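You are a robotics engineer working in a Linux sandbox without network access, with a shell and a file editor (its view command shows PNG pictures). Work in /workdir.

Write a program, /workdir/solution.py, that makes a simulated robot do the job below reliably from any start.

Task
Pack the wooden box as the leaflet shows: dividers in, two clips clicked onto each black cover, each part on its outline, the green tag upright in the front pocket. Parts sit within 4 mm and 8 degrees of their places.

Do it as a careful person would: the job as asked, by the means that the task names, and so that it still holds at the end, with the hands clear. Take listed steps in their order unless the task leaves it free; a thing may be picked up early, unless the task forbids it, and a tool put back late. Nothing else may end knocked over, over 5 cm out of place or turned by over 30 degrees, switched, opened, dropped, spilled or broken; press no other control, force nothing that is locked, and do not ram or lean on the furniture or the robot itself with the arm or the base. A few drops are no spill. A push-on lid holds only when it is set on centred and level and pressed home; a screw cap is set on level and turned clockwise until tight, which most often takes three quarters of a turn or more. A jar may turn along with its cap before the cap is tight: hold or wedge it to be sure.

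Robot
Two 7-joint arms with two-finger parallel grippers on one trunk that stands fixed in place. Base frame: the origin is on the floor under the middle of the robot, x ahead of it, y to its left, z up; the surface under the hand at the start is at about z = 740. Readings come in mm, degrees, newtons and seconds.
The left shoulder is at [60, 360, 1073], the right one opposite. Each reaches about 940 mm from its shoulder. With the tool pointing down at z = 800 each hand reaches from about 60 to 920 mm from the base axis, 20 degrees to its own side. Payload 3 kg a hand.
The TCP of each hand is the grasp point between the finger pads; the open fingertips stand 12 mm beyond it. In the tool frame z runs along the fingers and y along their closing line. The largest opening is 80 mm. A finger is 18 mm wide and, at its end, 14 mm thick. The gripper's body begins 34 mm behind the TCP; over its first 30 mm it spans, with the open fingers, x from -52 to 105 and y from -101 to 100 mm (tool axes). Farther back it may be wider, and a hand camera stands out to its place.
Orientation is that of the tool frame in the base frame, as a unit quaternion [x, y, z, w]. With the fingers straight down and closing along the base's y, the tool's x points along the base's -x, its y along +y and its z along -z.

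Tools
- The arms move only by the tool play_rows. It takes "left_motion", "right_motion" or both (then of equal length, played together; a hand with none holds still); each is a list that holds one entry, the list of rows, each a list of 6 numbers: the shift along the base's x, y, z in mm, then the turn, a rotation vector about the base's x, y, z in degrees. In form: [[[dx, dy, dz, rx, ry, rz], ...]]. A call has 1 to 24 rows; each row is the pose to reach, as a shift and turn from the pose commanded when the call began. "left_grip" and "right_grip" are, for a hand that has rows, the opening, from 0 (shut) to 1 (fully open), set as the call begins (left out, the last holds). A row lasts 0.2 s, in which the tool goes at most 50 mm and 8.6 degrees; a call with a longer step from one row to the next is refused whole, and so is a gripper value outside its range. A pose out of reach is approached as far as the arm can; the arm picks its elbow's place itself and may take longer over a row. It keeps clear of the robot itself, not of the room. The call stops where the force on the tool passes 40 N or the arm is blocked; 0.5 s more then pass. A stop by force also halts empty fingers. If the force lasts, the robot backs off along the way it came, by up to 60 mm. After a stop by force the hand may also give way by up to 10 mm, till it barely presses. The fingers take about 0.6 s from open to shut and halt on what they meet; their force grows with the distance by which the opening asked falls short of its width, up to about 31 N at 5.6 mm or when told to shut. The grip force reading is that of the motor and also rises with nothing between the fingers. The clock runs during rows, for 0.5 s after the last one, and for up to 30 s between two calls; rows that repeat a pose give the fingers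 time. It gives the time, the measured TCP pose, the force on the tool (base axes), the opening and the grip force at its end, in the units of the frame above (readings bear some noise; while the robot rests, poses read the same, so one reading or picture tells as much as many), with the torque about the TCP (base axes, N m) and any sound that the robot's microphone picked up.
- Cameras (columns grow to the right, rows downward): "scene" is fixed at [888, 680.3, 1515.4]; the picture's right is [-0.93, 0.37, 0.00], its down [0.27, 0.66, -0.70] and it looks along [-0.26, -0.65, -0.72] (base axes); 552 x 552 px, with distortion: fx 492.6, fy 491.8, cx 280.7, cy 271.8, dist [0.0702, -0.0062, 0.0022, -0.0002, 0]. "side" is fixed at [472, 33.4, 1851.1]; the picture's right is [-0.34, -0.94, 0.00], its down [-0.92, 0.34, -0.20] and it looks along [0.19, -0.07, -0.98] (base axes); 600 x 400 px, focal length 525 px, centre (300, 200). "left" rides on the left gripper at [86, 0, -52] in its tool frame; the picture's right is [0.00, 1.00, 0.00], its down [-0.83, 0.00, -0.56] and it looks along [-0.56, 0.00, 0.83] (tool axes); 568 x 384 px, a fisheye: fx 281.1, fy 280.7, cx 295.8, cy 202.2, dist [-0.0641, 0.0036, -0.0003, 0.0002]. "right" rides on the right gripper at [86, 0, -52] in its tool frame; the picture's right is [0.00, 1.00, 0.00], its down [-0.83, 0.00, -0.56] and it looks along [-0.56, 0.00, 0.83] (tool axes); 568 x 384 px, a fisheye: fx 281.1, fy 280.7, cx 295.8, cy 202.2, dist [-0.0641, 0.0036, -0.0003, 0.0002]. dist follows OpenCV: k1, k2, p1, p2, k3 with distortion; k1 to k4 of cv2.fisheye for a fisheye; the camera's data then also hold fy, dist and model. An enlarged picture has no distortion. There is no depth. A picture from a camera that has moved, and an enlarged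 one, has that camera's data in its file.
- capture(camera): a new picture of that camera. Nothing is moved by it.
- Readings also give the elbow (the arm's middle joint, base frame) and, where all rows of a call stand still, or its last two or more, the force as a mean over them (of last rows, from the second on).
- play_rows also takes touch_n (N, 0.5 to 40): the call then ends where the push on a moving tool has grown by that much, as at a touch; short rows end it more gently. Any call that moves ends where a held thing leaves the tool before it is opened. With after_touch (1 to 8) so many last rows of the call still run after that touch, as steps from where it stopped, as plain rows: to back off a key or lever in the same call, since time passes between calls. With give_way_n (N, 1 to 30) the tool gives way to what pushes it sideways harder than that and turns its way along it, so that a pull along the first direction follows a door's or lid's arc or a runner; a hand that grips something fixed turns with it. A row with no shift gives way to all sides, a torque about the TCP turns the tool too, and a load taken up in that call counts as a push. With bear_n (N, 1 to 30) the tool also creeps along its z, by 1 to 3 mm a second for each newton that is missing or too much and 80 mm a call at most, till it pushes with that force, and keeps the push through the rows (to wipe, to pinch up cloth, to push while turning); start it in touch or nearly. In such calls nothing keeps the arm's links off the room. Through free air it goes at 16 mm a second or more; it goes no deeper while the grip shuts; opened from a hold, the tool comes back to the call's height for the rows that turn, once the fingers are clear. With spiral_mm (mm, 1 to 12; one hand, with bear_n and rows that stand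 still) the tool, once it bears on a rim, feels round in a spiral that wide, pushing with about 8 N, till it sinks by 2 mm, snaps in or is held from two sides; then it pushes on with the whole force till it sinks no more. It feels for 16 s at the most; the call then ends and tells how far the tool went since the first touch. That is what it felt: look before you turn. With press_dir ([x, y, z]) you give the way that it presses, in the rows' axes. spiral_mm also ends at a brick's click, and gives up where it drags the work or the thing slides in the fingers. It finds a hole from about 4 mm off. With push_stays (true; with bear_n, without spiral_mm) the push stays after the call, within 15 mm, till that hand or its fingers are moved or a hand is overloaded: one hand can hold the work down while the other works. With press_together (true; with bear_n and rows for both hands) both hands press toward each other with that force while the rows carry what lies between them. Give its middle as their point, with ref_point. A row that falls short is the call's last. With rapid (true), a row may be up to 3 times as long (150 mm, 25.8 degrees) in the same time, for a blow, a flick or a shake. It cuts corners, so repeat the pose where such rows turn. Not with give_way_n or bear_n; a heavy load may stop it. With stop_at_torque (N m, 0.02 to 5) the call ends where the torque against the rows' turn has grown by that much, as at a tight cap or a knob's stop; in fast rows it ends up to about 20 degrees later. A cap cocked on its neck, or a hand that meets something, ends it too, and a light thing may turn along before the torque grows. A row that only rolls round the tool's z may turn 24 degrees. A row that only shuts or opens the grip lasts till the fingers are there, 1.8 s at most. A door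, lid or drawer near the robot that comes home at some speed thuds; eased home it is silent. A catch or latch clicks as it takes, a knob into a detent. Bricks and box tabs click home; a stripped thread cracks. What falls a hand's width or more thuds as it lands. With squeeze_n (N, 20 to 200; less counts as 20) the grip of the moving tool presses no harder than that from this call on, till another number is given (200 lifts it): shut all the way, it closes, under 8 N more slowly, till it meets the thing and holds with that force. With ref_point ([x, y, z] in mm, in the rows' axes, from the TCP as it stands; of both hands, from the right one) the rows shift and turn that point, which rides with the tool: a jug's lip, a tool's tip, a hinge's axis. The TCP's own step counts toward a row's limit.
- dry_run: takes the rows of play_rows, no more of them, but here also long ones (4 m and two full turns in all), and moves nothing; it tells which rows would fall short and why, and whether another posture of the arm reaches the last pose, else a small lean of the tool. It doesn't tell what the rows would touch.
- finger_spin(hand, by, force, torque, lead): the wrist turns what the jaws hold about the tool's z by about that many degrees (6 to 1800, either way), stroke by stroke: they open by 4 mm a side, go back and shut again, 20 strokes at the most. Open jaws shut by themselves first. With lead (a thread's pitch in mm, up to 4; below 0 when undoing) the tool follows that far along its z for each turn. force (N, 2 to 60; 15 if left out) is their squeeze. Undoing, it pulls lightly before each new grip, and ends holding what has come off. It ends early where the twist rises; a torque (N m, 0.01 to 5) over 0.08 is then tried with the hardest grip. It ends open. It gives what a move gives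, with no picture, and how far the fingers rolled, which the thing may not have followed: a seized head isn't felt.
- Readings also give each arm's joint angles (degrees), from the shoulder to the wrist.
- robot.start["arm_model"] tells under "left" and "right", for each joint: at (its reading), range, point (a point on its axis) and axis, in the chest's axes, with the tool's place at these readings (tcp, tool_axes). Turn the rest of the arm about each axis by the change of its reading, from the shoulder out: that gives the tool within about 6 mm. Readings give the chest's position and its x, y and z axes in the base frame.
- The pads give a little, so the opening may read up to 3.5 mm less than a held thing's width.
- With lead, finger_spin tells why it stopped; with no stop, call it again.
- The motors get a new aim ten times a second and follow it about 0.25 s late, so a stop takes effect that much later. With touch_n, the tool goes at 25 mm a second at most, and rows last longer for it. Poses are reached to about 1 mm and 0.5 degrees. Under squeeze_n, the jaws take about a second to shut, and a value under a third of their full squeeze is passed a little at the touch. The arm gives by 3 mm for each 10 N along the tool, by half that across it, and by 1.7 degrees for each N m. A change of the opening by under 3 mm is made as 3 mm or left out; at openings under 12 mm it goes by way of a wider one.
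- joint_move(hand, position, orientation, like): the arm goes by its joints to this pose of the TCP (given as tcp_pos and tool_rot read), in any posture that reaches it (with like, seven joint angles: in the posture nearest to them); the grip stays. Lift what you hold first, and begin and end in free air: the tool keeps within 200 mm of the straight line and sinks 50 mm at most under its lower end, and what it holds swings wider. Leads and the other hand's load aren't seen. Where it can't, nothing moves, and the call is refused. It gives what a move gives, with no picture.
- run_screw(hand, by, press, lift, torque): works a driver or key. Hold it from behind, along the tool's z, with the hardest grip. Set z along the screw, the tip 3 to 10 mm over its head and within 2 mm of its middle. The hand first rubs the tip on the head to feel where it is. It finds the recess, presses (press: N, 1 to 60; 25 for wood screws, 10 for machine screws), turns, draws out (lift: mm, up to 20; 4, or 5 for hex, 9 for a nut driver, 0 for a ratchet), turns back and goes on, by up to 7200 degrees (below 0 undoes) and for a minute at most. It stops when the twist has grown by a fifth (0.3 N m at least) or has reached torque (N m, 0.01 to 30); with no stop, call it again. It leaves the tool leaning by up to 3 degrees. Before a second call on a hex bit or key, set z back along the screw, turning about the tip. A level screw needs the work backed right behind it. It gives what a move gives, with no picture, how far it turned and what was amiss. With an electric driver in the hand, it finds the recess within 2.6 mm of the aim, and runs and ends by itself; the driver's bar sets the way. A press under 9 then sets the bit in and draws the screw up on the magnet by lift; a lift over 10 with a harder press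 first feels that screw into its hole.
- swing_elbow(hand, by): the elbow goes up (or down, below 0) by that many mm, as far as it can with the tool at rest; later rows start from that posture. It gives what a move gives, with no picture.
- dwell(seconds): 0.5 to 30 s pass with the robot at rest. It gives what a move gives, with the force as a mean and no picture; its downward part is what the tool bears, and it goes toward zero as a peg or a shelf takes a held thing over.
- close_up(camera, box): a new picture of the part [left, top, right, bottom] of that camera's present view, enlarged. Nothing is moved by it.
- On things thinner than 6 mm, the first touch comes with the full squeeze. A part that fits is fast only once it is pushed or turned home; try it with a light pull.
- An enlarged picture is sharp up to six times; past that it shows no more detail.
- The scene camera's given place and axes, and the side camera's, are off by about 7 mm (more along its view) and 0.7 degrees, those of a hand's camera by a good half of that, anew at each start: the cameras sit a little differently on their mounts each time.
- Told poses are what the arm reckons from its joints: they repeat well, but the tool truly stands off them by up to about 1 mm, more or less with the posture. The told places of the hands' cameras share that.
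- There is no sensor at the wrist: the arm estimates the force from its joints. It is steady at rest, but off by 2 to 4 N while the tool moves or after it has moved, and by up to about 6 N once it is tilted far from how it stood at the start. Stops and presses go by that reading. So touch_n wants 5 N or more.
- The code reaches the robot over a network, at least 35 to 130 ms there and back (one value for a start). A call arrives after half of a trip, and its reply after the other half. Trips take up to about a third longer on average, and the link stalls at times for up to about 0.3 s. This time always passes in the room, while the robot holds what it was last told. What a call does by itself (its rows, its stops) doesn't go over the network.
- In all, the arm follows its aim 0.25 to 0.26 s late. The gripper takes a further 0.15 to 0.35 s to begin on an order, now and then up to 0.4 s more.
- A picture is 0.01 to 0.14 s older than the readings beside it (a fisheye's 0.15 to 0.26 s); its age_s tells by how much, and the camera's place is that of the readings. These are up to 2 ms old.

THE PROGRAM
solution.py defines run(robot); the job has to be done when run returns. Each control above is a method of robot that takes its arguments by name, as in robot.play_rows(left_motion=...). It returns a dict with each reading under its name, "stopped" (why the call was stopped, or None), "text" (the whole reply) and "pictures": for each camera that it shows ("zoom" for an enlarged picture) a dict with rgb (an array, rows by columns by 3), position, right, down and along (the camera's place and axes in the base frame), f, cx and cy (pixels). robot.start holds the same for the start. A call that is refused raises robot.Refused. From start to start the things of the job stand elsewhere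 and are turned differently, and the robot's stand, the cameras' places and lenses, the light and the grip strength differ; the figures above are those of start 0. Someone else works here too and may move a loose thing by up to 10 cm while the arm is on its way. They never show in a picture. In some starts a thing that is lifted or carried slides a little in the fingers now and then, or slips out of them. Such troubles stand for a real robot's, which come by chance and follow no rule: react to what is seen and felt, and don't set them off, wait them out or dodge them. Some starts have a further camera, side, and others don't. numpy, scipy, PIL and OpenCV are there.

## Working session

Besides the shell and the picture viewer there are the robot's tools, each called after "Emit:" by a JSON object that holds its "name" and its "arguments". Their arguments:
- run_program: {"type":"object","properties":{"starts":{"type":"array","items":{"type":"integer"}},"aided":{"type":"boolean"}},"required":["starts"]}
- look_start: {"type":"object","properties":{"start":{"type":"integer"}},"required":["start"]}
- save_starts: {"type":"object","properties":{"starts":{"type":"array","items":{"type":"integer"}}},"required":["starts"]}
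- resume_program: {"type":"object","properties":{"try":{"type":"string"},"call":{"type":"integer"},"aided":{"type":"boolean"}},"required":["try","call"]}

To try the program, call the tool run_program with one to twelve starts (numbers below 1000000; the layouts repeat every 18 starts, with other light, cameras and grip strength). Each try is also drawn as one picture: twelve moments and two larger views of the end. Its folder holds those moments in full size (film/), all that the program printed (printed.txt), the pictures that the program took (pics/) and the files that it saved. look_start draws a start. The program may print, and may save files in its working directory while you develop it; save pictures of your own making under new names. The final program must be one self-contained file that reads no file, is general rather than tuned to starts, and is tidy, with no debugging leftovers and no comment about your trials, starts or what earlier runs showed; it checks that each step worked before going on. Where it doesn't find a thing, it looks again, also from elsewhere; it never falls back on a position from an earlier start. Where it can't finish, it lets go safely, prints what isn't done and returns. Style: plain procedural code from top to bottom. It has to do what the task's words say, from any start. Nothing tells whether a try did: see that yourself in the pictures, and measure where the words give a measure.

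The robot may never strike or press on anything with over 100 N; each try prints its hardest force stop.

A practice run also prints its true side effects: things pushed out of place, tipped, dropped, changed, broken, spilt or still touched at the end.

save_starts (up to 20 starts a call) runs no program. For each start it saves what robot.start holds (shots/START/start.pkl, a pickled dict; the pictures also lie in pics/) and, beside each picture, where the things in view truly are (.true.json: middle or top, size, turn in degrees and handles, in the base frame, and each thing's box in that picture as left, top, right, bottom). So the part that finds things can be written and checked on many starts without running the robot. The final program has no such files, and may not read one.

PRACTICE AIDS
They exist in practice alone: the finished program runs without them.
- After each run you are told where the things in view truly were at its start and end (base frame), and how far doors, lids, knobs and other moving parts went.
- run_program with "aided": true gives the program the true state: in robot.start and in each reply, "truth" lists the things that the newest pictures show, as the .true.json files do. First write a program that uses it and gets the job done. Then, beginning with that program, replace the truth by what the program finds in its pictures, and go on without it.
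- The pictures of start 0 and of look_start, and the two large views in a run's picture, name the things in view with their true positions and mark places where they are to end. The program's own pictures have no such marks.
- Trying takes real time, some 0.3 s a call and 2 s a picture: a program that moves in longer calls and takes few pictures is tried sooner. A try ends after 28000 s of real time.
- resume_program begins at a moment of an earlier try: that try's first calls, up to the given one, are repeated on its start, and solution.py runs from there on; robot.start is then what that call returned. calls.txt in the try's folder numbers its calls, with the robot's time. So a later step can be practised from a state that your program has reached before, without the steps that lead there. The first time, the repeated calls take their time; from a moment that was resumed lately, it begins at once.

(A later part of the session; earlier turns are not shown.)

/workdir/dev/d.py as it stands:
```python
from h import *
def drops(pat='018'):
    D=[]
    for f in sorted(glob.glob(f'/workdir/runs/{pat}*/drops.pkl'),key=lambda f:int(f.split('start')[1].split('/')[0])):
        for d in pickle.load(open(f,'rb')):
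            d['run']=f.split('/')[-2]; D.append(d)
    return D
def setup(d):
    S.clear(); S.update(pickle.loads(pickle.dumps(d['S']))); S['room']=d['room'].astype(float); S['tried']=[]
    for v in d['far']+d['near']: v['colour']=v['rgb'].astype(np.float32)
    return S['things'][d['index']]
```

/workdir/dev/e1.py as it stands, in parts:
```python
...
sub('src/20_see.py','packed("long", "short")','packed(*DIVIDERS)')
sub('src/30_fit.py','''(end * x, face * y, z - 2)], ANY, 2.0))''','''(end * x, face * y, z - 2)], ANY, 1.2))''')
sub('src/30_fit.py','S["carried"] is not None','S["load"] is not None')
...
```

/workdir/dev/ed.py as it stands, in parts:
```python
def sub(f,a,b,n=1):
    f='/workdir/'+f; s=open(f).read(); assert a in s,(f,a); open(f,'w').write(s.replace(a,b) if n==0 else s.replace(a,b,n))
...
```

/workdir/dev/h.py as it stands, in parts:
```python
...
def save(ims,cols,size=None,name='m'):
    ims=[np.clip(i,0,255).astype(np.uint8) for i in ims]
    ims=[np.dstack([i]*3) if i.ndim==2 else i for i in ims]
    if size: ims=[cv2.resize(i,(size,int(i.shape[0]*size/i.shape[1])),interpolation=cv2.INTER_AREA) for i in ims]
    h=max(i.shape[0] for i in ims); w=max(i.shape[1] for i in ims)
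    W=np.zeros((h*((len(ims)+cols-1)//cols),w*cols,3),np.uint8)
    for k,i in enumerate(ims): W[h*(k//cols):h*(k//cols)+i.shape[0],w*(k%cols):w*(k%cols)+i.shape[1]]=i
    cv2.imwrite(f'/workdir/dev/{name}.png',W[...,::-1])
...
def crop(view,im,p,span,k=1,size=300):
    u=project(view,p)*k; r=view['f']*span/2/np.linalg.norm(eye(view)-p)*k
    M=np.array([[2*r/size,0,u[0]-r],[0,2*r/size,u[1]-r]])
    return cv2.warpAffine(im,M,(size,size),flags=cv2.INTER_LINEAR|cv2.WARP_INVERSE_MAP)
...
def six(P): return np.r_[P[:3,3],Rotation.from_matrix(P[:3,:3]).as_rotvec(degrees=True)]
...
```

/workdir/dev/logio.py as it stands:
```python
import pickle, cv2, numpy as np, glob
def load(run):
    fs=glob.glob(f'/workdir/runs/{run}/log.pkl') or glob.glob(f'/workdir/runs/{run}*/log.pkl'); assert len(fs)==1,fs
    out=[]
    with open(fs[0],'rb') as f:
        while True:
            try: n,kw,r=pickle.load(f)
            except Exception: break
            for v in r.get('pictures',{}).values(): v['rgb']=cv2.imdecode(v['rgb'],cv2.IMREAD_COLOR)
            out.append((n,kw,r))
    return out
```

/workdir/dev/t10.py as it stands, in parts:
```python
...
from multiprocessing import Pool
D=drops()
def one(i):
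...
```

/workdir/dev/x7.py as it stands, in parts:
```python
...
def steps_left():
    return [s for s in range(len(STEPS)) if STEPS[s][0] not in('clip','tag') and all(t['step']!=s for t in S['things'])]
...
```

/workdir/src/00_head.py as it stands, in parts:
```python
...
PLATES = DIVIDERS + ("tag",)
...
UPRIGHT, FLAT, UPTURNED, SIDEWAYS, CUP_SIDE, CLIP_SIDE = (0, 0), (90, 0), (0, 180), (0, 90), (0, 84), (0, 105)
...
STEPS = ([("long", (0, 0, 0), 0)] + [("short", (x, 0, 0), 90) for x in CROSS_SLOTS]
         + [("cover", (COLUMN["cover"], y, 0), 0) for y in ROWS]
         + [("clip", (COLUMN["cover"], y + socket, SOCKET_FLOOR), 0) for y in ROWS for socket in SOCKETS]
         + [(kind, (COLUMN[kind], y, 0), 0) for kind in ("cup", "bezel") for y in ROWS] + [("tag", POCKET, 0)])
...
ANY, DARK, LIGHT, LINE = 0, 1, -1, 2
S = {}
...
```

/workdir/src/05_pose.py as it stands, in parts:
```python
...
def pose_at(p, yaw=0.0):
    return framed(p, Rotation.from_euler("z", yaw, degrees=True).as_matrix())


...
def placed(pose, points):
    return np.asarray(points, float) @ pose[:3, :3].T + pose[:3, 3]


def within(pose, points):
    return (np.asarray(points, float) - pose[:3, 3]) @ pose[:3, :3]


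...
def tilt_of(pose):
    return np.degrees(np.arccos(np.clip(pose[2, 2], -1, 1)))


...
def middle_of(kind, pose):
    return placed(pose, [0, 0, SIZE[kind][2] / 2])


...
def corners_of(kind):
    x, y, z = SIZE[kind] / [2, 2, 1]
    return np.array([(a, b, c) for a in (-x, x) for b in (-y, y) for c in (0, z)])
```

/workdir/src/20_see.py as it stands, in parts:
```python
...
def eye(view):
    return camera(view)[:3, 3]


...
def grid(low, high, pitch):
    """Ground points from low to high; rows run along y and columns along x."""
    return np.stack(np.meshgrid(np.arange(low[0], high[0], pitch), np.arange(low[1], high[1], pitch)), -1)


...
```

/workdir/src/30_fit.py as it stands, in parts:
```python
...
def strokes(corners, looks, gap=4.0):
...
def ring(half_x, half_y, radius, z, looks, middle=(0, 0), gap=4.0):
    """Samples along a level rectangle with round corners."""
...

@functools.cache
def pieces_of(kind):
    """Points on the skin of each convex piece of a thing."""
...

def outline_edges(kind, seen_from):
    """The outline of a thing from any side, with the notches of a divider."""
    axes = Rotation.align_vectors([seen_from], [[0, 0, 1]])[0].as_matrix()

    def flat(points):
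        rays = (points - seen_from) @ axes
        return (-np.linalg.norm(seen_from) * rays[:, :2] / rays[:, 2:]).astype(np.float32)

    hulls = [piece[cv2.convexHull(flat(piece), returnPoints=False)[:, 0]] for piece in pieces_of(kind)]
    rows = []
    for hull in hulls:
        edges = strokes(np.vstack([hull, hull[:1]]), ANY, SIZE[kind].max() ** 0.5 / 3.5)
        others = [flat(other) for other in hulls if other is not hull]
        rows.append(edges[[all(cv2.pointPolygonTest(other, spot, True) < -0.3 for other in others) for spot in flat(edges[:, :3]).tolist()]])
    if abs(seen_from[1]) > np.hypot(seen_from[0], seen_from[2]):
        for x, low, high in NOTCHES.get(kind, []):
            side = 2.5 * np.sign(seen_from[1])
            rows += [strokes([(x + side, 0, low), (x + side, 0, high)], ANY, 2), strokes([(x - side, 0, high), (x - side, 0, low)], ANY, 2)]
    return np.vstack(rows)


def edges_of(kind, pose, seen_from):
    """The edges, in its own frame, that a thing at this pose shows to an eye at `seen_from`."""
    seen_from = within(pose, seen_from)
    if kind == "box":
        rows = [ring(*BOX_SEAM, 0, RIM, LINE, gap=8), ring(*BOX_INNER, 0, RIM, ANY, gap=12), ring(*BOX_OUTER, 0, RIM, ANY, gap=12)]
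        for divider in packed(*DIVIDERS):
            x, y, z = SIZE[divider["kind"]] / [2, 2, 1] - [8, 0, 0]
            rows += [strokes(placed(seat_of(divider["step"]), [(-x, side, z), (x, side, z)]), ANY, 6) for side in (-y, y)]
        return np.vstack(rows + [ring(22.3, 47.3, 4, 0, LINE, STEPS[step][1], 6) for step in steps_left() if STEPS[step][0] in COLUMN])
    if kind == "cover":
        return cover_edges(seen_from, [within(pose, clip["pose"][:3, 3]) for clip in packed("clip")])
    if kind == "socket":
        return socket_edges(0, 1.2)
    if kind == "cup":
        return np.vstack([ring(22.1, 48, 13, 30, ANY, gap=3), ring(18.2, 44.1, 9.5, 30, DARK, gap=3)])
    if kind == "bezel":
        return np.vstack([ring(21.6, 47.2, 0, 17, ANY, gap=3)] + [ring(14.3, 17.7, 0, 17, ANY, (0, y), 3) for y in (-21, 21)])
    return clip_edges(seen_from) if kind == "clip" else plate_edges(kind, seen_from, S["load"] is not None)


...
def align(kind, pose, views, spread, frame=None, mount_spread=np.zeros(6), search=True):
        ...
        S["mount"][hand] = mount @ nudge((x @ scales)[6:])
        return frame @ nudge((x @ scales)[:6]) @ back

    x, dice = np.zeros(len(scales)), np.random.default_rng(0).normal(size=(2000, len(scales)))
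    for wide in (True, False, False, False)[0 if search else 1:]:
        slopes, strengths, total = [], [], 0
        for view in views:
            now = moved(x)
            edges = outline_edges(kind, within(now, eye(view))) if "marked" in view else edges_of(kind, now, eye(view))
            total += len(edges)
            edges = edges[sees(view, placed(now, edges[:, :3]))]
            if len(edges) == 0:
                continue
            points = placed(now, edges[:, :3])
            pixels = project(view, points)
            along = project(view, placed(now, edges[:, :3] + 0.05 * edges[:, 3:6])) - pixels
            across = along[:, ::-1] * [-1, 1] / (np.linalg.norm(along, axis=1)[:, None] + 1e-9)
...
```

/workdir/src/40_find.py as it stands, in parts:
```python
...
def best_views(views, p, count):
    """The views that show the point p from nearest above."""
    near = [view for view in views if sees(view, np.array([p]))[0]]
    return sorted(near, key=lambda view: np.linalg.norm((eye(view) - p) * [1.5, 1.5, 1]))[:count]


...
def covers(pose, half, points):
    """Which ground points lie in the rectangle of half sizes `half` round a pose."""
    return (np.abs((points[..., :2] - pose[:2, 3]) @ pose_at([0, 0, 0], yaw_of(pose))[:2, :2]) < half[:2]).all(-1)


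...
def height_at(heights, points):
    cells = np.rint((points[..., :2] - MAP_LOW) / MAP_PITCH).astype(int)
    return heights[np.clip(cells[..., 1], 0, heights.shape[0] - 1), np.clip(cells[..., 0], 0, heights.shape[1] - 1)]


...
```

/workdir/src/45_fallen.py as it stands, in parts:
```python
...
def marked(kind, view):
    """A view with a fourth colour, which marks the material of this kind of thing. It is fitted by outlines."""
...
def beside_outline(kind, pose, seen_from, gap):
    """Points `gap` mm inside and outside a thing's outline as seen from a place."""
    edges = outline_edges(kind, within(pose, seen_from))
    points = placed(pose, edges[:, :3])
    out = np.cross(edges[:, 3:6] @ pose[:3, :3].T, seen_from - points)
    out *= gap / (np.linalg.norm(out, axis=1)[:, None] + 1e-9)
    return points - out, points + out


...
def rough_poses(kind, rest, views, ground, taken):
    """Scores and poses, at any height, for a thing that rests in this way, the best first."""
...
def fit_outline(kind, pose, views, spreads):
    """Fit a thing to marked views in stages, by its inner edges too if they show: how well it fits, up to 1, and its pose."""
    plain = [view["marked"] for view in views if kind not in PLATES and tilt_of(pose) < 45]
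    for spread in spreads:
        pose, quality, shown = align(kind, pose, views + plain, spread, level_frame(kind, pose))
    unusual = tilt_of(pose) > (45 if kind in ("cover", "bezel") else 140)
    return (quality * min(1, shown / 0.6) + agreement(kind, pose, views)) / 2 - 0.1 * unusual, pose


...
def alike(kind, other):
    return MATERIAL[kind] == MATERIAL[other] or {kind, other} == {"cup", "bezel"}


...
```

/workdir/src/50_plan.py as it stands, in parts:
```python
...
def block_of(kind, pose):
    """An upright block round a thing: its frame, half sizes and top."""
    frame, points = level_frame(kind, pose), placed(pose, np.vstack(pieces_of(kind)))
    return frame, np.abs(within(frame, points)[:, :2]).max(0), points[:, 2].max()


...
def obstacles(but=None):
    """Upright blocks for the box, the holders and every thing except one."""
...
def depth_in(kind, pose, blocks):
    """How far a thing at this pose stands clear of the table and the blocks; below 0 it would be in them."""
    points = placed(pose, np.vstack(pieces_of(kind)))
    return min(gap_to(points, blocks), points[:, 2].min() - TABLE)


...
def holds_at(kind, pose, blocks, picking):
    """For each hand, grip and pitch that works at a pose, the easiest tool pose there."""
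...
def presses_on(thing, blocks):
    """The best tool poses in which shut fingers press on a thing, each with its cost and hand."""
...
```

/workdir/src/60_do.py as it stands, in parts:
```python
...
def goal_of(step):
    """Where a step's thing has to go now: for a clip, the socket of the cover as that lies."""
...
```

```bash
cd /workdir/dev && sed -i "s/S\['tried'\]=\[\]/S['tried']=[]; S['empty']=[]/" d.py && sed -i "s/^D=drops()/D=drops('018')+drops('029')/" t10.py && cat t13.py && python - <<'EOF'
from d import *
D=drops('018')+drops('029')
print([(i,d['kind'],d['t']['tilt']) for i,d in enumerate(D) if i>=82])
EOF
time python t10.py "range(82,len(D))"
```

```text
from d import *
import h
from multiprocessing import Pool
D=drops(*sys.argv[3:4]); R=pickle.load(open(sys.argv[2] if len(sys.argv)>2 else '/tmp/res_near.pkl','rb'))
def describe(p):
    return '%s g%d p%d r%d %s c%d'%(p['hand'][0].upper(),p['key'][1],p['pitch'],p['roll'],'direct' if 'direct' in p else ('over>%s g%d '%(p['meeting'][0][0][0].upper(),p['meeting'][0][1]) if 'meeting' in p else 'aside')+'(%d,%d)'%tuple(p['end'][:2,3]),p['cost'])
def one(i):
    d=D[i]; thing=setup(d); k=d['kind']; c=np.array(d['t']['centre']); t0=time.time(); out='%d %s tilt %d z %d box %s:'%(i,k,d['t']['tilt'],c[2],within(S['box'],c)[:2].round())
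    S['things']=[t for t in S['things'] if t is thing or not t.get('gone')]
    thing['pose']=R[i]['near'][0][1]
    step=[s for s in steps_left() if STEPS[s][0]==k][0]
    try: goal=goal_of(step)
    except ValueError: goal=S['box']@seat_of(step)
    for it in range(5):
        p=plan([thing],goal)
        if p:
            out+=' | '+describe(p); thing['pose']=p['end']
            if 'direct' in p: break
        else:
            w=plan_drag(thing)
            if not w: out+=' | NONE'; break
            out+=' | drag %s %s %s'%(w[0][0].upper(),angles(w[0],w[1]).round(),change_of(w[1],w[3][-1]@w[1])[[0,1,5]].round()); thing['pose']=w[3][-1]@thing['pose']
    return out+' %.0fs'%(time.time()-t0),it
if __name__=='__main__':
    cv2.setNumThreads(1); I=eval(sys.argv[1]); n=0
    with Pool(2) as P:
        for o,it in P.imap(one,I):
            if it or 'NONE' in o or len(I)<20 or ' r0' not in o: print(o,flush=True)
            else: n+=1
    print(n,'direct')
[(82, 'cover', 0), (83, 'bezel', 0), (84, 'bezel', 11), (85, 'bezel', 13), (86, 'bezel', 3), (87, 'bezel', 0), (88, 'bezel', 0), (89, 'bezel', 30), (90, 'cover', 0), (91, 'cover', 0), (92, 'bezel', 16), (93, 'bezel', 11), (94, 'bezel', 11), (95, 'bezel', 23), (96, 'cover', 0), (97, 'cover', 0), (98, 'cover', 90), (99, 'cover', 90), (100, 'bezel', 0), (101, 'bezel', 3), (102, 'bezel', 3), (103, 'cover', 0), (104, 'cover', 3), (105, 'cover', 0), (106, 'cover', 0), (107, 'cover', 1), (108, 'cover', 0), (109, 'cover', 0), (110, 'bezel', 90), (111, 'cover', 4), (112, 'cover', 3), (113, 'cover', 0), (114, 'cover', 0), (115, 'cover', 30), (116, 'bezel', 0), (117, 'bezel', 30), (118, 'cover', 0), (119, 'cover', 0), (120, 'cover', 0), (121, 'bezel', 25), (122, 'bezel', 32)]
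87 bezel tilt 0 z 758: far rank [0] q0.80 e1.5 tilt0 wrong 0.52 | near rank [0] q0.53 e1.3 tilt0 wrong 0.40 |BAD 65s
88 bezel tilt 0 z 758: far rank [0] q0.75 e1.5 tilt0 wrong 0.49 | near rank [0] q0.51 e1.1 tilt0 wrong 0.34 |BAD 62s
92 bezel tilt 16 z 801: far rank [] wrong 0.44 |BAD near rank [0] q0.73 e0.7 tilt15 wrong 0.32 | 47s
95 bezel tilt 23 z 806: far rank [] wrong 0.32 |BAD near rank [0] q0.66 e1.1 tilt22 wrong 0.36 | 47s
98 cover tilt 90 z 771: far rank [0] q0.56 e3.9 tilt95 wrong 0.51 | near rank [0] q0.48 e1.2 tilt89 wrong 0.35 |BAD 48s
Still running in the background as job /tmp/bash_jobs.1000/5be04fb54750 (pid 13021).
```

```bash
cd /workdir/dev && tail -n +2 /tmp/bash_jobs.1000/5be04fb54750/stdout; cat /tmp/bash_jobs.1000/5be04fb54750/stderr; cp /tmp/res.pkl /tmp/res_029.pkl; cat > t27.py <<'EOF'
from d import *
D=drops('018')+drops('029'); R=pickle.load(open('/tmp/res_029.pkl','rb'))
ims=[]
for i in eval(sys.argv[1]):
    d=D[i]; setup(d); k=d['kind']; c=np.array(d['t']['centre'])
    for v in [best_views(d['far'],c+[0,0,40],1)[0],d['near'][1]]:
        m=marked(k,v); im=crop(v,v['rgb'].copy(),c,170,size=240); cv2.putText(im,'%d %s %d'%(i,k,d['t']['tilt']),(3,14),0,0.5,(255,255,0)); ims+=[im,crop(v,m['colour'][...,3]*5,c,170,size=240)]
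save(ims,8)
EOF
python t27.py "[87,88,89,92,95,98,99,110,115,117,121,122]"
```

```text
import h
from multiprocessing import Pool
D=drops(*sys.argv[3:4]); R=pickle.load(open(sys.argv[2] if len(sys.argv)>2 else '/tmp/res_near.pkl','rb'))
def describe(p):
    return '%s g%d p%d r%d %s c%d'%(p['hand'][0].upper(),p['key'][1],p['pitch'],p['roll'],'direct' if 'direct' in p else ('over>%s g%d '%(p['meeting'][0][0][0].upper(),p['meeting'][0][1]) if 'meeting' in p else 'aside')+'(%d,%d)'%tuple(p['end'][:2,3]),p['cost'])
def one(i):
    d=D[i]; thing=setup(d); k=d['kind']; c=np.array(d['t']['centre']); t0=time.time(); out='%d %s tilt %d z %d box %s:'%(i,k,d['t']['tilt'],c[2],within(S['box'],c)[:2].round())
    S['things']=[t for t in S['things'] if t is thing or not t.get('gone')]
    thing['pose']=R[i]['near'][0][1]
    step=[s for s in steps_left() if STEPS[s][0]==k][0]
    try: goal=goal_of(step)
    except ValueError: goal=S['box']@seat_of(step)
    for it in range(5):
        p=plan([thing],goal)
        if p:
            out+=' | '+describe(p); thing['pose']=p['end']
            if 'direct' in p: break
        else:
            w=plan_drag(thing)
            if not w: out+=' | NONE'; break
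            out+=' | drag %s %s %s'%(w[0][0].upper(),angles(w[0],w[1]).round(),change_of(w[1],w[3][-1]@w[1])[[0,1,5]].round()); thing['pose']=w[3][-1]@thing['pose']
    return out+' %.0fs'%(time.time()-t0),it
if __name__=='__main__':
    cv2.setNumThreads(1); I=eval(sys.argv[1]); n=0
    with Pool(2) as P:
        for o,it in P.imap(one,I):
            if it or 'NONE' in o or len(I)<20 or ' r0' not in o: print(o,flush=True)
            else: n+=1
    print(n,'direct')
[(82, 'cover', 0), (83, 'bezel', 0), (84, 'bezel', 11), (85, 'bezel', 13), (86, 'bezel', 3), (87, 'bezel', 0), (88, 'bezel', 0), (89, 'bezel', 30), (90, 'cover', 0), (91, 'cover', 0), (92, 'bezel', 16), (93, 'bezel', 11), (94, 'bezel', 11), (95, 'bezel', 23), (96, 'cover', 0), (97, 'cover', 0), (98, 'cover', 90), (99, 'cover', 90), (100, 'bezel', 0), (101, 'bezel', 3), (102, 'bezel', 3), (103, 'cover', 0), (104, 'cover', 3), (105, 'cover', 0), (106, 'cover', 0), (107, 'cover', 1), (108, 'cover', 0), (109, 'cover', 0), (110, 'bezel', 90), (111, 'cover', 4), (112, 'cover', 3), (113, 'cover', 0), (114, 'cover', 0), (115, 'cover', 30), (116, 'bezel', 0), (117, 'bezel', 30), (118, 'cover', 0), (119, 'cover', 0), (120, 'cover', 0), (121, 'bezel', 25), (122, 'bezel', 32)]
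87 bezel tilt 0 z 758: far rank [0] q0.80 e1.5 tilt0 wrong 0.52 | near rank [0] q0.53 e1.3 tilt0 wrong 0.40 |BAD 65s
88 bezel tilt 0 z 758: far rank [0] q0.75 e1.5 tilt0 wrong 0.49 | near rank [0] q0.51 e1.1 tilt0 wrong 0.34 |BAD 62s
92 bezel tilt 16 z 801: far rank [] wrong 0.44 |BAD near rank [0] q0.73 e0.7 tilt15 wrong 0.32 | 47s
95 bezel tilt 23 z 806: far rank [] wrong 0.32 |BAD near rank [0] q0.66 e1.1 tilt22 wrong 0.36 | 47s
98 cover tilt 90 z 771: far rank [0] q0.56 e3.9 tilt95 wrong 0.51 | near rank [0] q0.48 e1.2 tilt89 wrong 0.35 |BAD 48s
110 bezel tilt 90 z 772: far rank [1] q0.47 e3.1 tilt96 wrong 0.48 |BAD near rank [0] q0.54 e1.1 tilt89 wrong 0.40 |BAD 39s
115 cover tilt 30 z 783: far rank [4] q0.54 e2.1 tilt30 wrong 0.82 |BAD near rank [0] q0.57 e1.0 tilt29 wrong 0.37 | 48s
117 bezel tilt 30 z 781: far rank [] wrong 0.40 |BAD near rank [0] q0.46 e0.4 tilt29 wrong 0.30 |BAD 32s
121 bezel tilt 25 z 757: far rank [0] q0.62 e1.4 tilt21 wrong 0.43 | near rank [0] q0.52 e1.5 tilt20 wrong 0.36 |BAD 47s

real	17m5.749s
user	33m12.581s
sys	0m19.661s
```

View /workdir/dev/m.png

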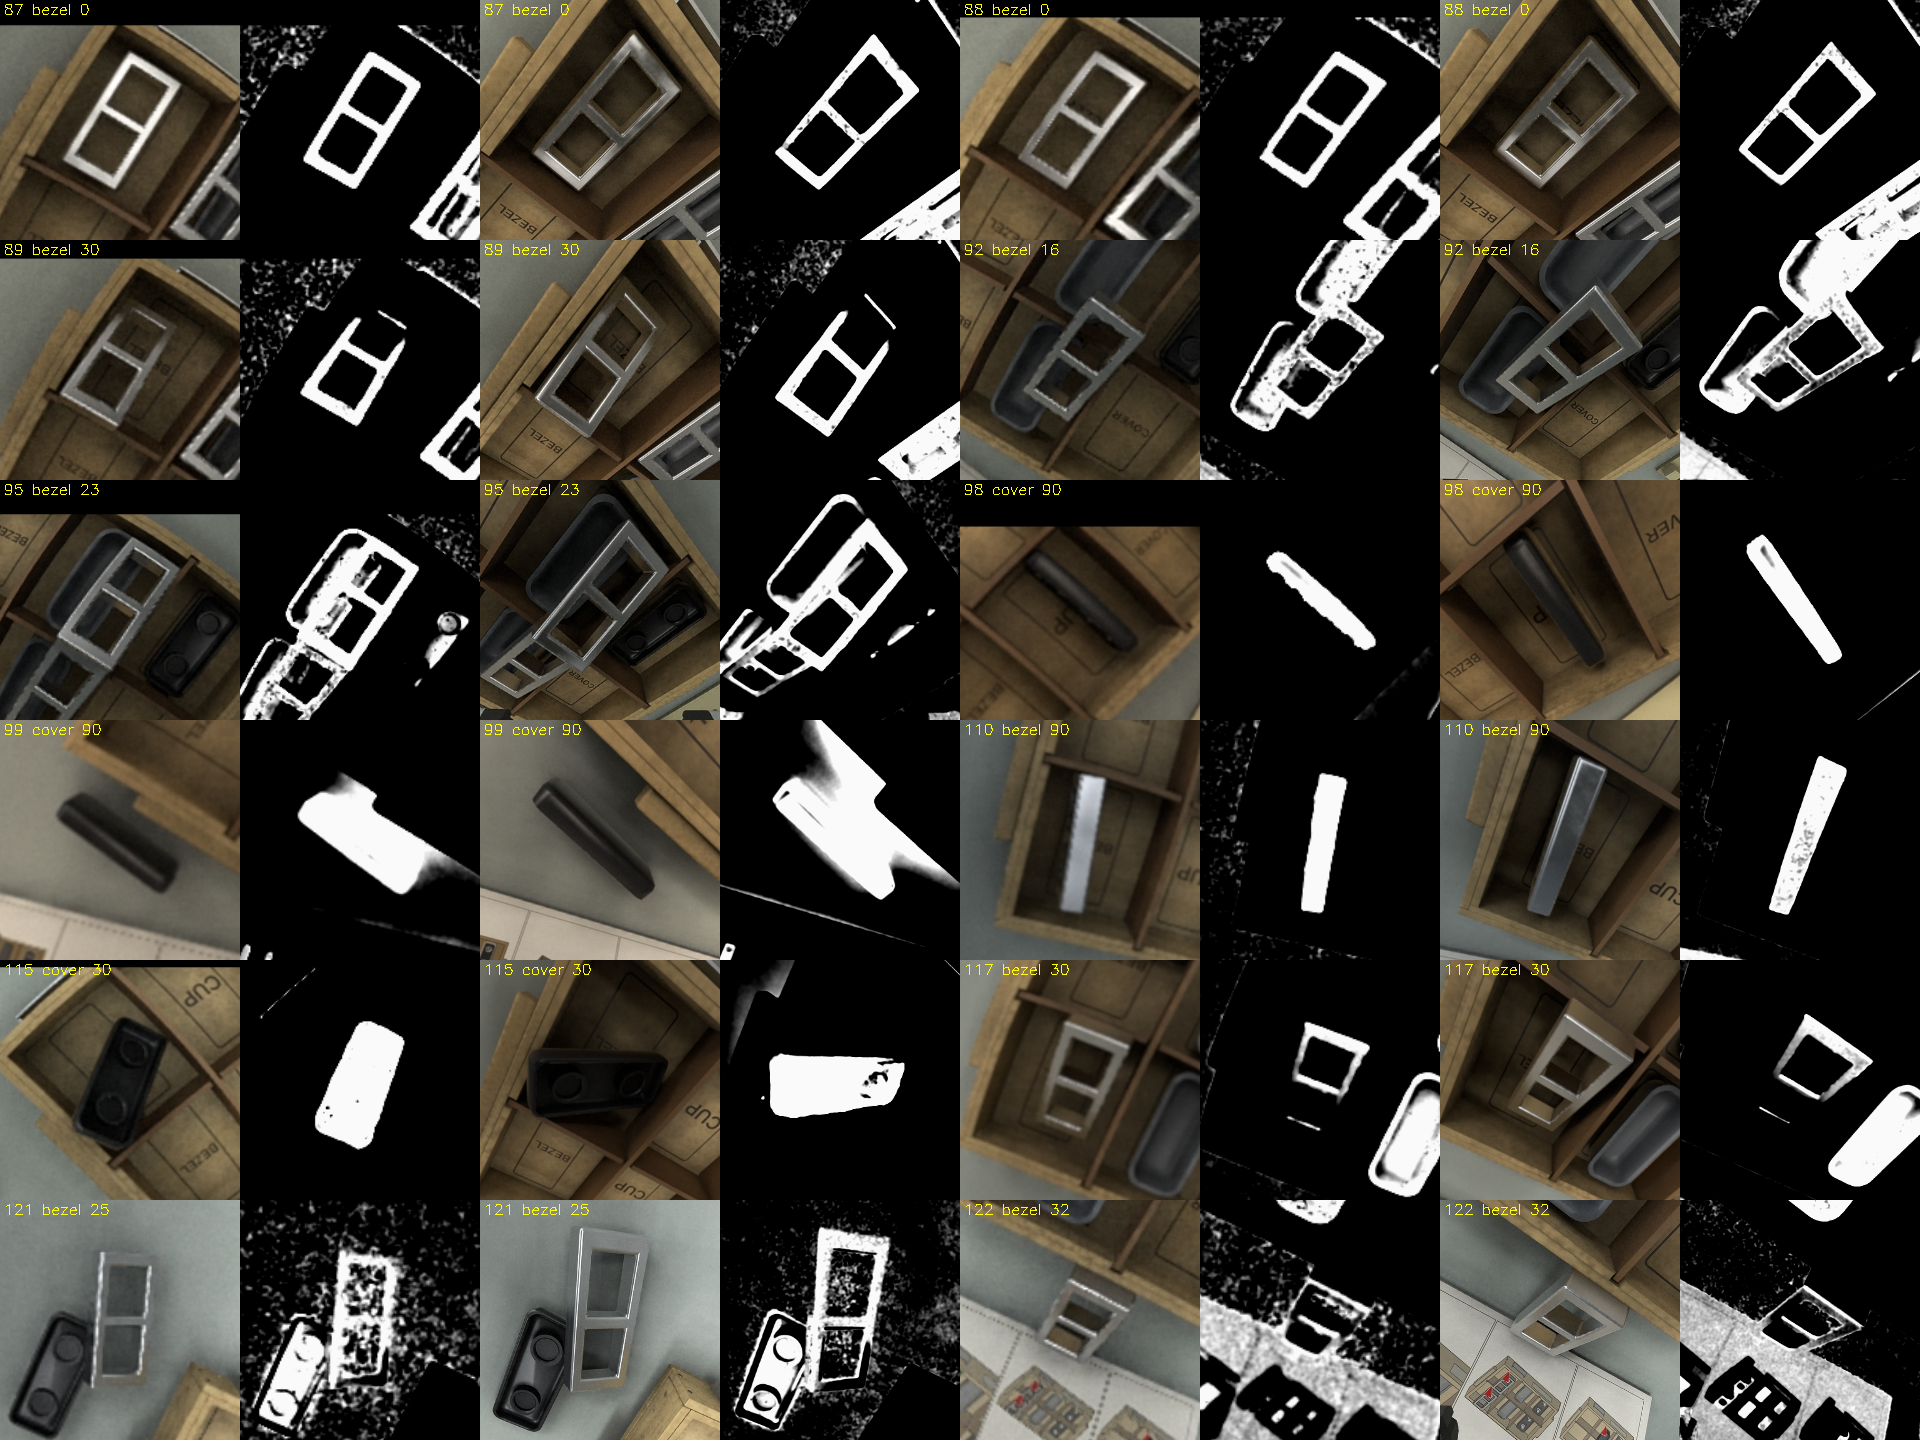

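```bash
cd /workdir/dev && sed -i "s/^D=drops(\*sys.argv\[3:4\])/D=drops('018')+drops('029')/" t13.py && time python t13.py "[84,85,86,89,92,93,95,98,99,110,115,117,121,122,101,104]" /tmp/res_029.pkl
```

```text
84 bezel tilt 11 z 798 box [ 17. -64.]: | L g0 p0 r0 direct c17 0s
85 bezel tilt 13 z 789 box [ 21. -54.]: | R g0 p0 r0 direct c22 0s
86 bezel tilt 3 z 806 box [136.  40.]: | R g0 p0 r0 direct c15 0s
89 bezel tilt 30 z 781 box [114. -44.]: | R g0 p0 r13 direct c47 0s
92 bezel tilt 16 z 801 box [-24.  15.]: | R g0 p0 r-5 direct c33 0s
93 bezel tilt 11 z 798 box [23. 65.]: | R g0 p0 r0 direct c17 0s
95 bezel tilt 23 z 806 box [-24. -53.]: | R g0 p0 r0 direct c33 0s
98 cover tilt 90 z 771 box [-10.  51.]: | drag R [164.  -0.   0.] [19. -5.  0.] | drag R [164.  -0.   0.] [-19.   5.   0.] | drag R [164.  -0.   0.] [19. -5.  0.] | drag R [164.  -0.   0.] [-19.   5.   0.] | drag R [164.  -0.   0.] [19. -5.  0.] 9s
99 cover tilt 90 z 761 box [199. -58.]: | drag R [-22.  -0.   0.] [19. -7.  0.] | drag R [-16.  15.  -0.] [19. -7.  0.] | drag R [38. 15. -0.] [19. -7.  0.] | drag R [23. 15.  0.] [19. -7.  0.] | NONE 7s
110 bezel tilt 90 z 772 box [106.  51.]: | drag R [90. -0.  0.] [-2. 20.  0.] | drag R [90. -0.  0.] [  2. -20.   0.] | drag R [90. -0.  0.] [-2. 20.  0.] | drag R [90. -0.  0.] [  2. -20.   0.] | drag R [90. -0.  0.] [-2. 20.  0.] 6s
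115 cover tilt 30 z 783 box [100. -40.]: | L g0 p-8 r0 direct c39 0s
117 bezel tilt 30 z 781 box [82. 45.]: | NONE 0s
121 bezel tilt 25 z 757 box [ 216. -127.]: | R g0 p0 r-9 direct c40 1s
122 bezel tilt 32 z 774 box [-48. 165.]: | R g1 p-38 r-13 aside(440,-87) c148 | R g0 p0 r0 direct c8 1s
101 bezel tilt 3 z 803 box [-12.  47.]: | R g0 p0 r0 direct c12 0s
104 cover tilt 3 z 805 box [122.  11.]: | R g0 p0 r0 direct c14 0s
0 direct
real	0m14.580s
user	0m25.832s
sys	0m0.435s
```

```bash
cd /workdir/dev && cat > t28.py <<'EOF'
from d import *
D=drops('018')+drops('029'); R=pickle.load(open('/tmp/res_029.pkl','rb')); R.update({10:pickle.load(open('/tmp/res_near.pkl','rb'))[10]})
for i in (117,10,89,115):
    d=D[i]; thing=setup(d); k=d['kind']; thing['pose']=R[i]['near'][0][1]
    blocks=obstacles(but=thing); H=holds_at(k,thing['pose'],blocks,True)
    print(i,k,six(np.linalg.inv(S['box'])@thing['pose']),depth_in(k,thing['pose'],blocks),{key:(round(v[0]),v[2]) for key,v in H.items()})
    step=[s for s in steps_left() if STEPS[s][0]==k][0]
    print('  puts',list(holds_at(k,goal_of(step),blocks,False)), len(presses_on(thing,blocks)))
EOF
python t28.py
```

```text
117 bezel [ 82.22  40.74  23.68   2.56  46.01 173.56] -0.22421270402151094 {('left', 0, 16): (55, 13), ('right', 0, 0): (40, -13), ('right', 0, -8): (41, -13), ('right', 0, 8): (44, -13), ('right', 0, -16): (52, -13)}
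  puts [] 168
10 cover [ -1.58 -51.57  39.92 -67.54   6.08  99.51] -1.3264475922727832 {}
  puts [('left', 0, 0), ('left', 0, -8), ('left', 0, 8), ('right', 0, 0), ('right', 0, -8), ('right', 0, 8)] 112
89 bezel [113.37 -39.65  22.53  -2.69 -45.91 173.92] -1.5229453577337608 {('left', 0, 0): (40, -13), ('left', 0, -8): (41, -13), ('left', 0, 8): (45, -13), ('left', 0, -16): (46, -13), ('right', 0, 0): (40, 13), ('right', 0, -8): (45, 13), ('right', 0, 8): (40, 13), ('right', 0, 16): (46, 13)}
  puts [('left', 0, 0), ('left', 0, -8), ('left', 0, 8), ('right', 0, 0), ('right', 0, -8), ('right', 0, 8)] 168
115 cover [103.25 -38.63  26.03 -27.19 -22.5  110.33] 0.005957796927418713 {('left', 0, -8): (20, 0), ('right', 0, -8): (33, 5), ('right', 0, 8): (20, 0)}
  puts [('left', 0, 0), ('left', 0, -8), ('left', 0, 8), ('right', 0, 0), ('right', 0, -8), ('right', 0, 8)] 168
```

```bash
cd /workdir && cat dev/ed.py && grep -n "outline_edges" src/*.py dev/*.py | cut -c1-170 && python - <<'EOF'
import sys; sys.path.insert(0,'dev')
from ed import *
sub('src/30_fit.py','''@functools.cache
def pieces_of''','''def bezel_edges(pose):
    """The edges of the face that a bezel turns up; its other faces only mirror what is near them."""
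    if abs(pose[2, 0]) > 0.7:
        corners = [(21.6, y, z) for y, z in ((47.2, 17), (-47.2, 17), (-47.2, 0), (47.2, 0), (47.2, 17))]
        return strokes(placed(pose_at([0, 0, 0], 180 * (pose[2, 0] < 0)), corners), ANY, 2)
    windows = [ring(14.3, 17.7, 0, 17, ANY, (0, y), 3) * [1, 1, 1, -1, -1, -1, 1] for y in (-21, 21)]
    return np.vstack([ring(21.6, 47.2, 0, 17, ANY, gap=3)] + windows)


@functools.cache
def pieces_of''')
sub('src/30_fit.py','''def outline_edges(kind, seen_from):
    """The outline of a thing from any side, with the notches of a divider."""
''','''def outline_edges(kind, pose, seen_from):
    """The outline, in its own frame, of a thing at this pose as seen from any side, with the notches of a divider."""
    if kind == "bezel":
        return bezel_edges(pose)
    seen_from = within(pose, seen_from)
''')
sub('src/30_fit.py','''        return np.vstack([ring(21.6, 47.2, 0, 17, ANY, gap=3)] + [ring(14.3, 17.7, 0, 17, ANY, (0, y), 3) for y in (-21, 21)])
''','''        return bezel_edges(pose)
''')
sub('src/30_fit.py','''outline_edges(kind, within(now, eye(view))) if "marked" in view else edges_of(kind, now, eye(view))''','''(outline_edges if "marked" in view else edges_of)(kind, now, eye(view))''')
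sub('src/45_fallen.py','''outline_edges(kind, within(pose, seen_from))''','''outline_edges(kind, pose, seen_from)''')
sub('src/45_fallen.py','''if kind not in PLATES and tilt_of(pose) < 45]''','''if kind in ("cover", "cup", "clip") and tilt_of(pose) < 45]''')
EOF
cd dev; time python t10.py "[87,89,92,95,110,117,121,122]"
```

```text
def sub(f,a,b,n=1):
    f='/workdir/'+f; s=open(f).read(); assert a in s,(f,a); open(f,'w').write(s.replace(a,b) if n==0 else s.replace(a,b,n))
def between(f,a,b,new):
    f='/workdir/'+f; s=open(f).read(); i=s.index(a); j=len(s) if b is None else s.index(b,i+1); open(f,'w').write(s[:i]+new+s[j:])
src/30_fit.py:81:def outline_edges(kind, seen_from):
src/30_fit.py:157:            edges = outline_edges(kind, within(now, eye(view))) if "marked" in view else edges_of(kind, now, eye(view))
src/45_fallen.py:15:    edges = outline_edges(kind, within(pose, seen_from))
dev/t11.py:9:            pose=F[0][1]; e=outline_edges(k,within(pose,eye(v))); P=placed(pose,e[:,:3]); P=P[sees(v,P)]
dev/t15.py:17:            P=placed(pose,outline_edges(kind,within(pose,eye(v)))[:,:3]); P=P[sees(v,P)]
87 bezel tilt 0 z 758: far rank [0] q0.88 e1.5 tilt0 wrong 0.57 | near rank [0] q0.66 e1.3 tilt0 wrong 0.41 | 42s
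89 bezel tilt 30 z 781: far rank [0] q0.80 e1.1 tilt29 wrong 0.53 | near rank [0] q0.66 e1.1 tilt29 wrong 0.48 | 29s
92 bezel tilt 16 z 801: far rank [] wrong 0.34 |BAD near rank [0] q0.77 e0.7 tilt16 wrong 0.47 | 29s
95 bezel tilt 23 z 806: far rank [] wrong 0.41 |BAD near rank [0] q0.72 e1.2 tilt22 wrong 0.38 | 33s
110 bezel tilt 90 z 772: far rank [0] q0.86 e1.6 tilt89 wrong 0.38 | near rank [0] q0.76 e0.5 tilt89 wrong 0.31 | 35s
117 bezel tilt 30 z 781: far rank [] wrong 0.44 |BAD near rank [0] q0.57 e0.6 tilt29 wrong 0.37 | 32s
121 bezel tilt 25 z 757: far rank [0] q0.74 e1.3 tilt22 wrong 0.50 | near rank [0] q0.59 e1.0 tilt24 wrong 0.36 | 38s
122 bezel tilt 32 z 774: far rank [0] q0.53 e2.7 tilt33 wrong 0.34 | near rank [0] q0.67 e1.3 tilt32 wrong 0.39 | 31s
real	2m18.981s
user	4m33.102s
sys	0m1.223s
```

```bash
cd /workdir/dev && cat > t29.py <<'EOF'
from d import *
import h
from multiprocessing import Pool
D=drops('018')+drops('029')
def one(i):
    d=D[i]; thing=setup(d); kind=d['kind']; c=np.array(d['t']['centre']); out='%d %s %d z%d:'%(i,kind,d['t']['tilt'],c[2])
    p=d['p'][:2]; p=c[:2]+np.clip(p-c[:2],-140,140); low,high=p-190,p+190
    blocks=obstacles(but=thing); views=[marked(kind,v) for v in d['far']]; ground=grid(low-48,high+48,2.0)
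    for mode in(0,1):
        taken=height_at(S['room'],ground)>0
        for o in S['things']:
            if o is not thing and ((alike(kind,o['kind']) if mode==0 else kind==o['kind']) or (o['step'] is None and o['kind'] not in PLATES)):
                f,half,_=block_of(o['kind'],o['pose']); taken|=covers(f,half+2,ground)
        for rest in [UPRIGHT,(28,0)]:
            tried=[];hit=None
            for score,pose in rough_poses(kind,rest,views,ground,taken):
                corners=placed(pose,corners_of(kind))
                if len(tried)==30 or score<0.2: break
                if -14<depth_in(kind,pose,blocks)<14 and all(np.abs(corners-o).max()>10 for o in tried):
                    tried.append(corners); e=middle_of(kind,pose)-c
                    if len(tried)==1: top=score
                    if np.linalg.norm(e[:2])<15 and abs(e[2])<14: hit=(len(tried)-1,score); break
            out+='  %s(%.2f)'%('%2d %.2f'%hit if hit else '  --   ',top if tried else 0)
        out+=' |'
    return out
if __name__=='__main__':
    cv2.setNumThreads(1)
    with Pool(2) as P:
        for o in P.imap(one,[i for i,d in enumerate(D) if d['kind']=='bezel' and (i>81 or i%3==0) or i in(10,115)]): print(o,flush=True)
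EOF
time python t29.py
```

```text
10 cover 28 z781:   0 0.62(0.62)   0 0.69(0.69) |   0 0.62(0.62)   0 0.69(0.69) |
27 bezel 0 z758:   0 0.83(0.83)   0 0.60(0.60) |   0 0.83(0.83)   0 0.60(0.60) |
36 bezel 0 z748:   0 0.88(0.88)    --   (0.47) |   0 0.88(0.88)    --   (0.47) |
45 bezel 0 z758:   0 0.87(0.87)   0 0.67(0.67) |   0 0.87(0.87)   0 0.67(0.67) |
54 bezel 0 z758:   0 0.93(0.93)   0 0.60(0.60) |   0 0.93(0.93)   0 0.60(0.60) |
83 bezel 0 z806:   0 0.94(0.94)   0 0.77(0.77) |   0 0.91(0.91)   0 0.74(0.74) |
84 bezel 11 z798:  11 0.38(0.47)    --   (0.47) |   0 0.73(0.73)   0 0.79(0.79) |
85 bezel 13 z789:   1 0.43(0.47)    --   (0.49) |   0 0.79(0.79)   1 0.67(0.70) |
86 bezel 3 z806:   0 0.90(0.90)   0 0.74(0.74) |   0 0.90(0.90)   0 0.74(0.74) |
87 bezel 0 z758:   0 0.87(0.87)   0 0.68(0.68) |   0 0.87(0.87)   1 0.68(0.69) |
88 bezel 0 z758:   0 0.82(0.82)   0 0.67(0.67) |   0 0.82(0.82)   1 0.67(0.67) |
89 bezel 30 z781:   0 0.56(0.56)   0 0.58(0.58) |   0 0.56(0.56)   1 0.58(0.68) |
92 bezel 16 z801:    --   (0.48)    --   (0.50) |   0 0.54(0.54)   0 0.63(0.63) |
93 bezel 11 z798:   0 0.49(0.49)   2 0.42(0.44) |   0 0.85(0.85)   0 0.73(0.73) |
94 bezel 11 z798:   3 0.44(0.48)   5 0.43(0.50) |   0 0.78(0.78)   0 0.66(0.66) |
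95 bezel 23 z806:    --   (0.56)    --   (0.54) |   3 0.50(0.56)   0 0.56(0.56) |
100 bezel 0 z804:   0 0.92(0.92)   0 0.81(0.81) |   0 0.87(0.87)   0 0.74(0.74) |
101 bezel 3 z803:   0 0.66(0.66)   0 0.64(0.64) |   0 0.65(0.65)   0 0.64(0.64) |
102 bezel 3 z803:   0 0.64(0.64)   0 0.70(0.70) |   0 0.72(0.72)   0 0.72(0.72) |
110 bezel 90 z772:   6 0.33(0.39)  23 0.32(0.48) |    --   (0.61)    --   (0.65) |
115 cover 30 z783:   3 0.52(0.67)   1 0.62(0.63) |   3 0.52(0.67)   1 0.62(0.63) |
116 bezel 0 z806:   0 0.92(0.92)   0 0.77(0.77) |   0 0.92(0.92)   0 0.77(0.77) |
117 bezel 30 z781:    --   (0.33)  11 0.28(0.44) |    --   (0.65)    --   (0.65) |
121 bezel 25 z757:   0 0.62(0.62)   0 0.48(0.48) |   1 0.62(0.63)    --   (0.70) |
122 bezel 32 z774:  17 0.26(0.32)   8 0.33(0.39) |    --   (0.57)    --   (0.60) |
real	1m15.022s
user	2m21.847s
sys	0m1.109s
```

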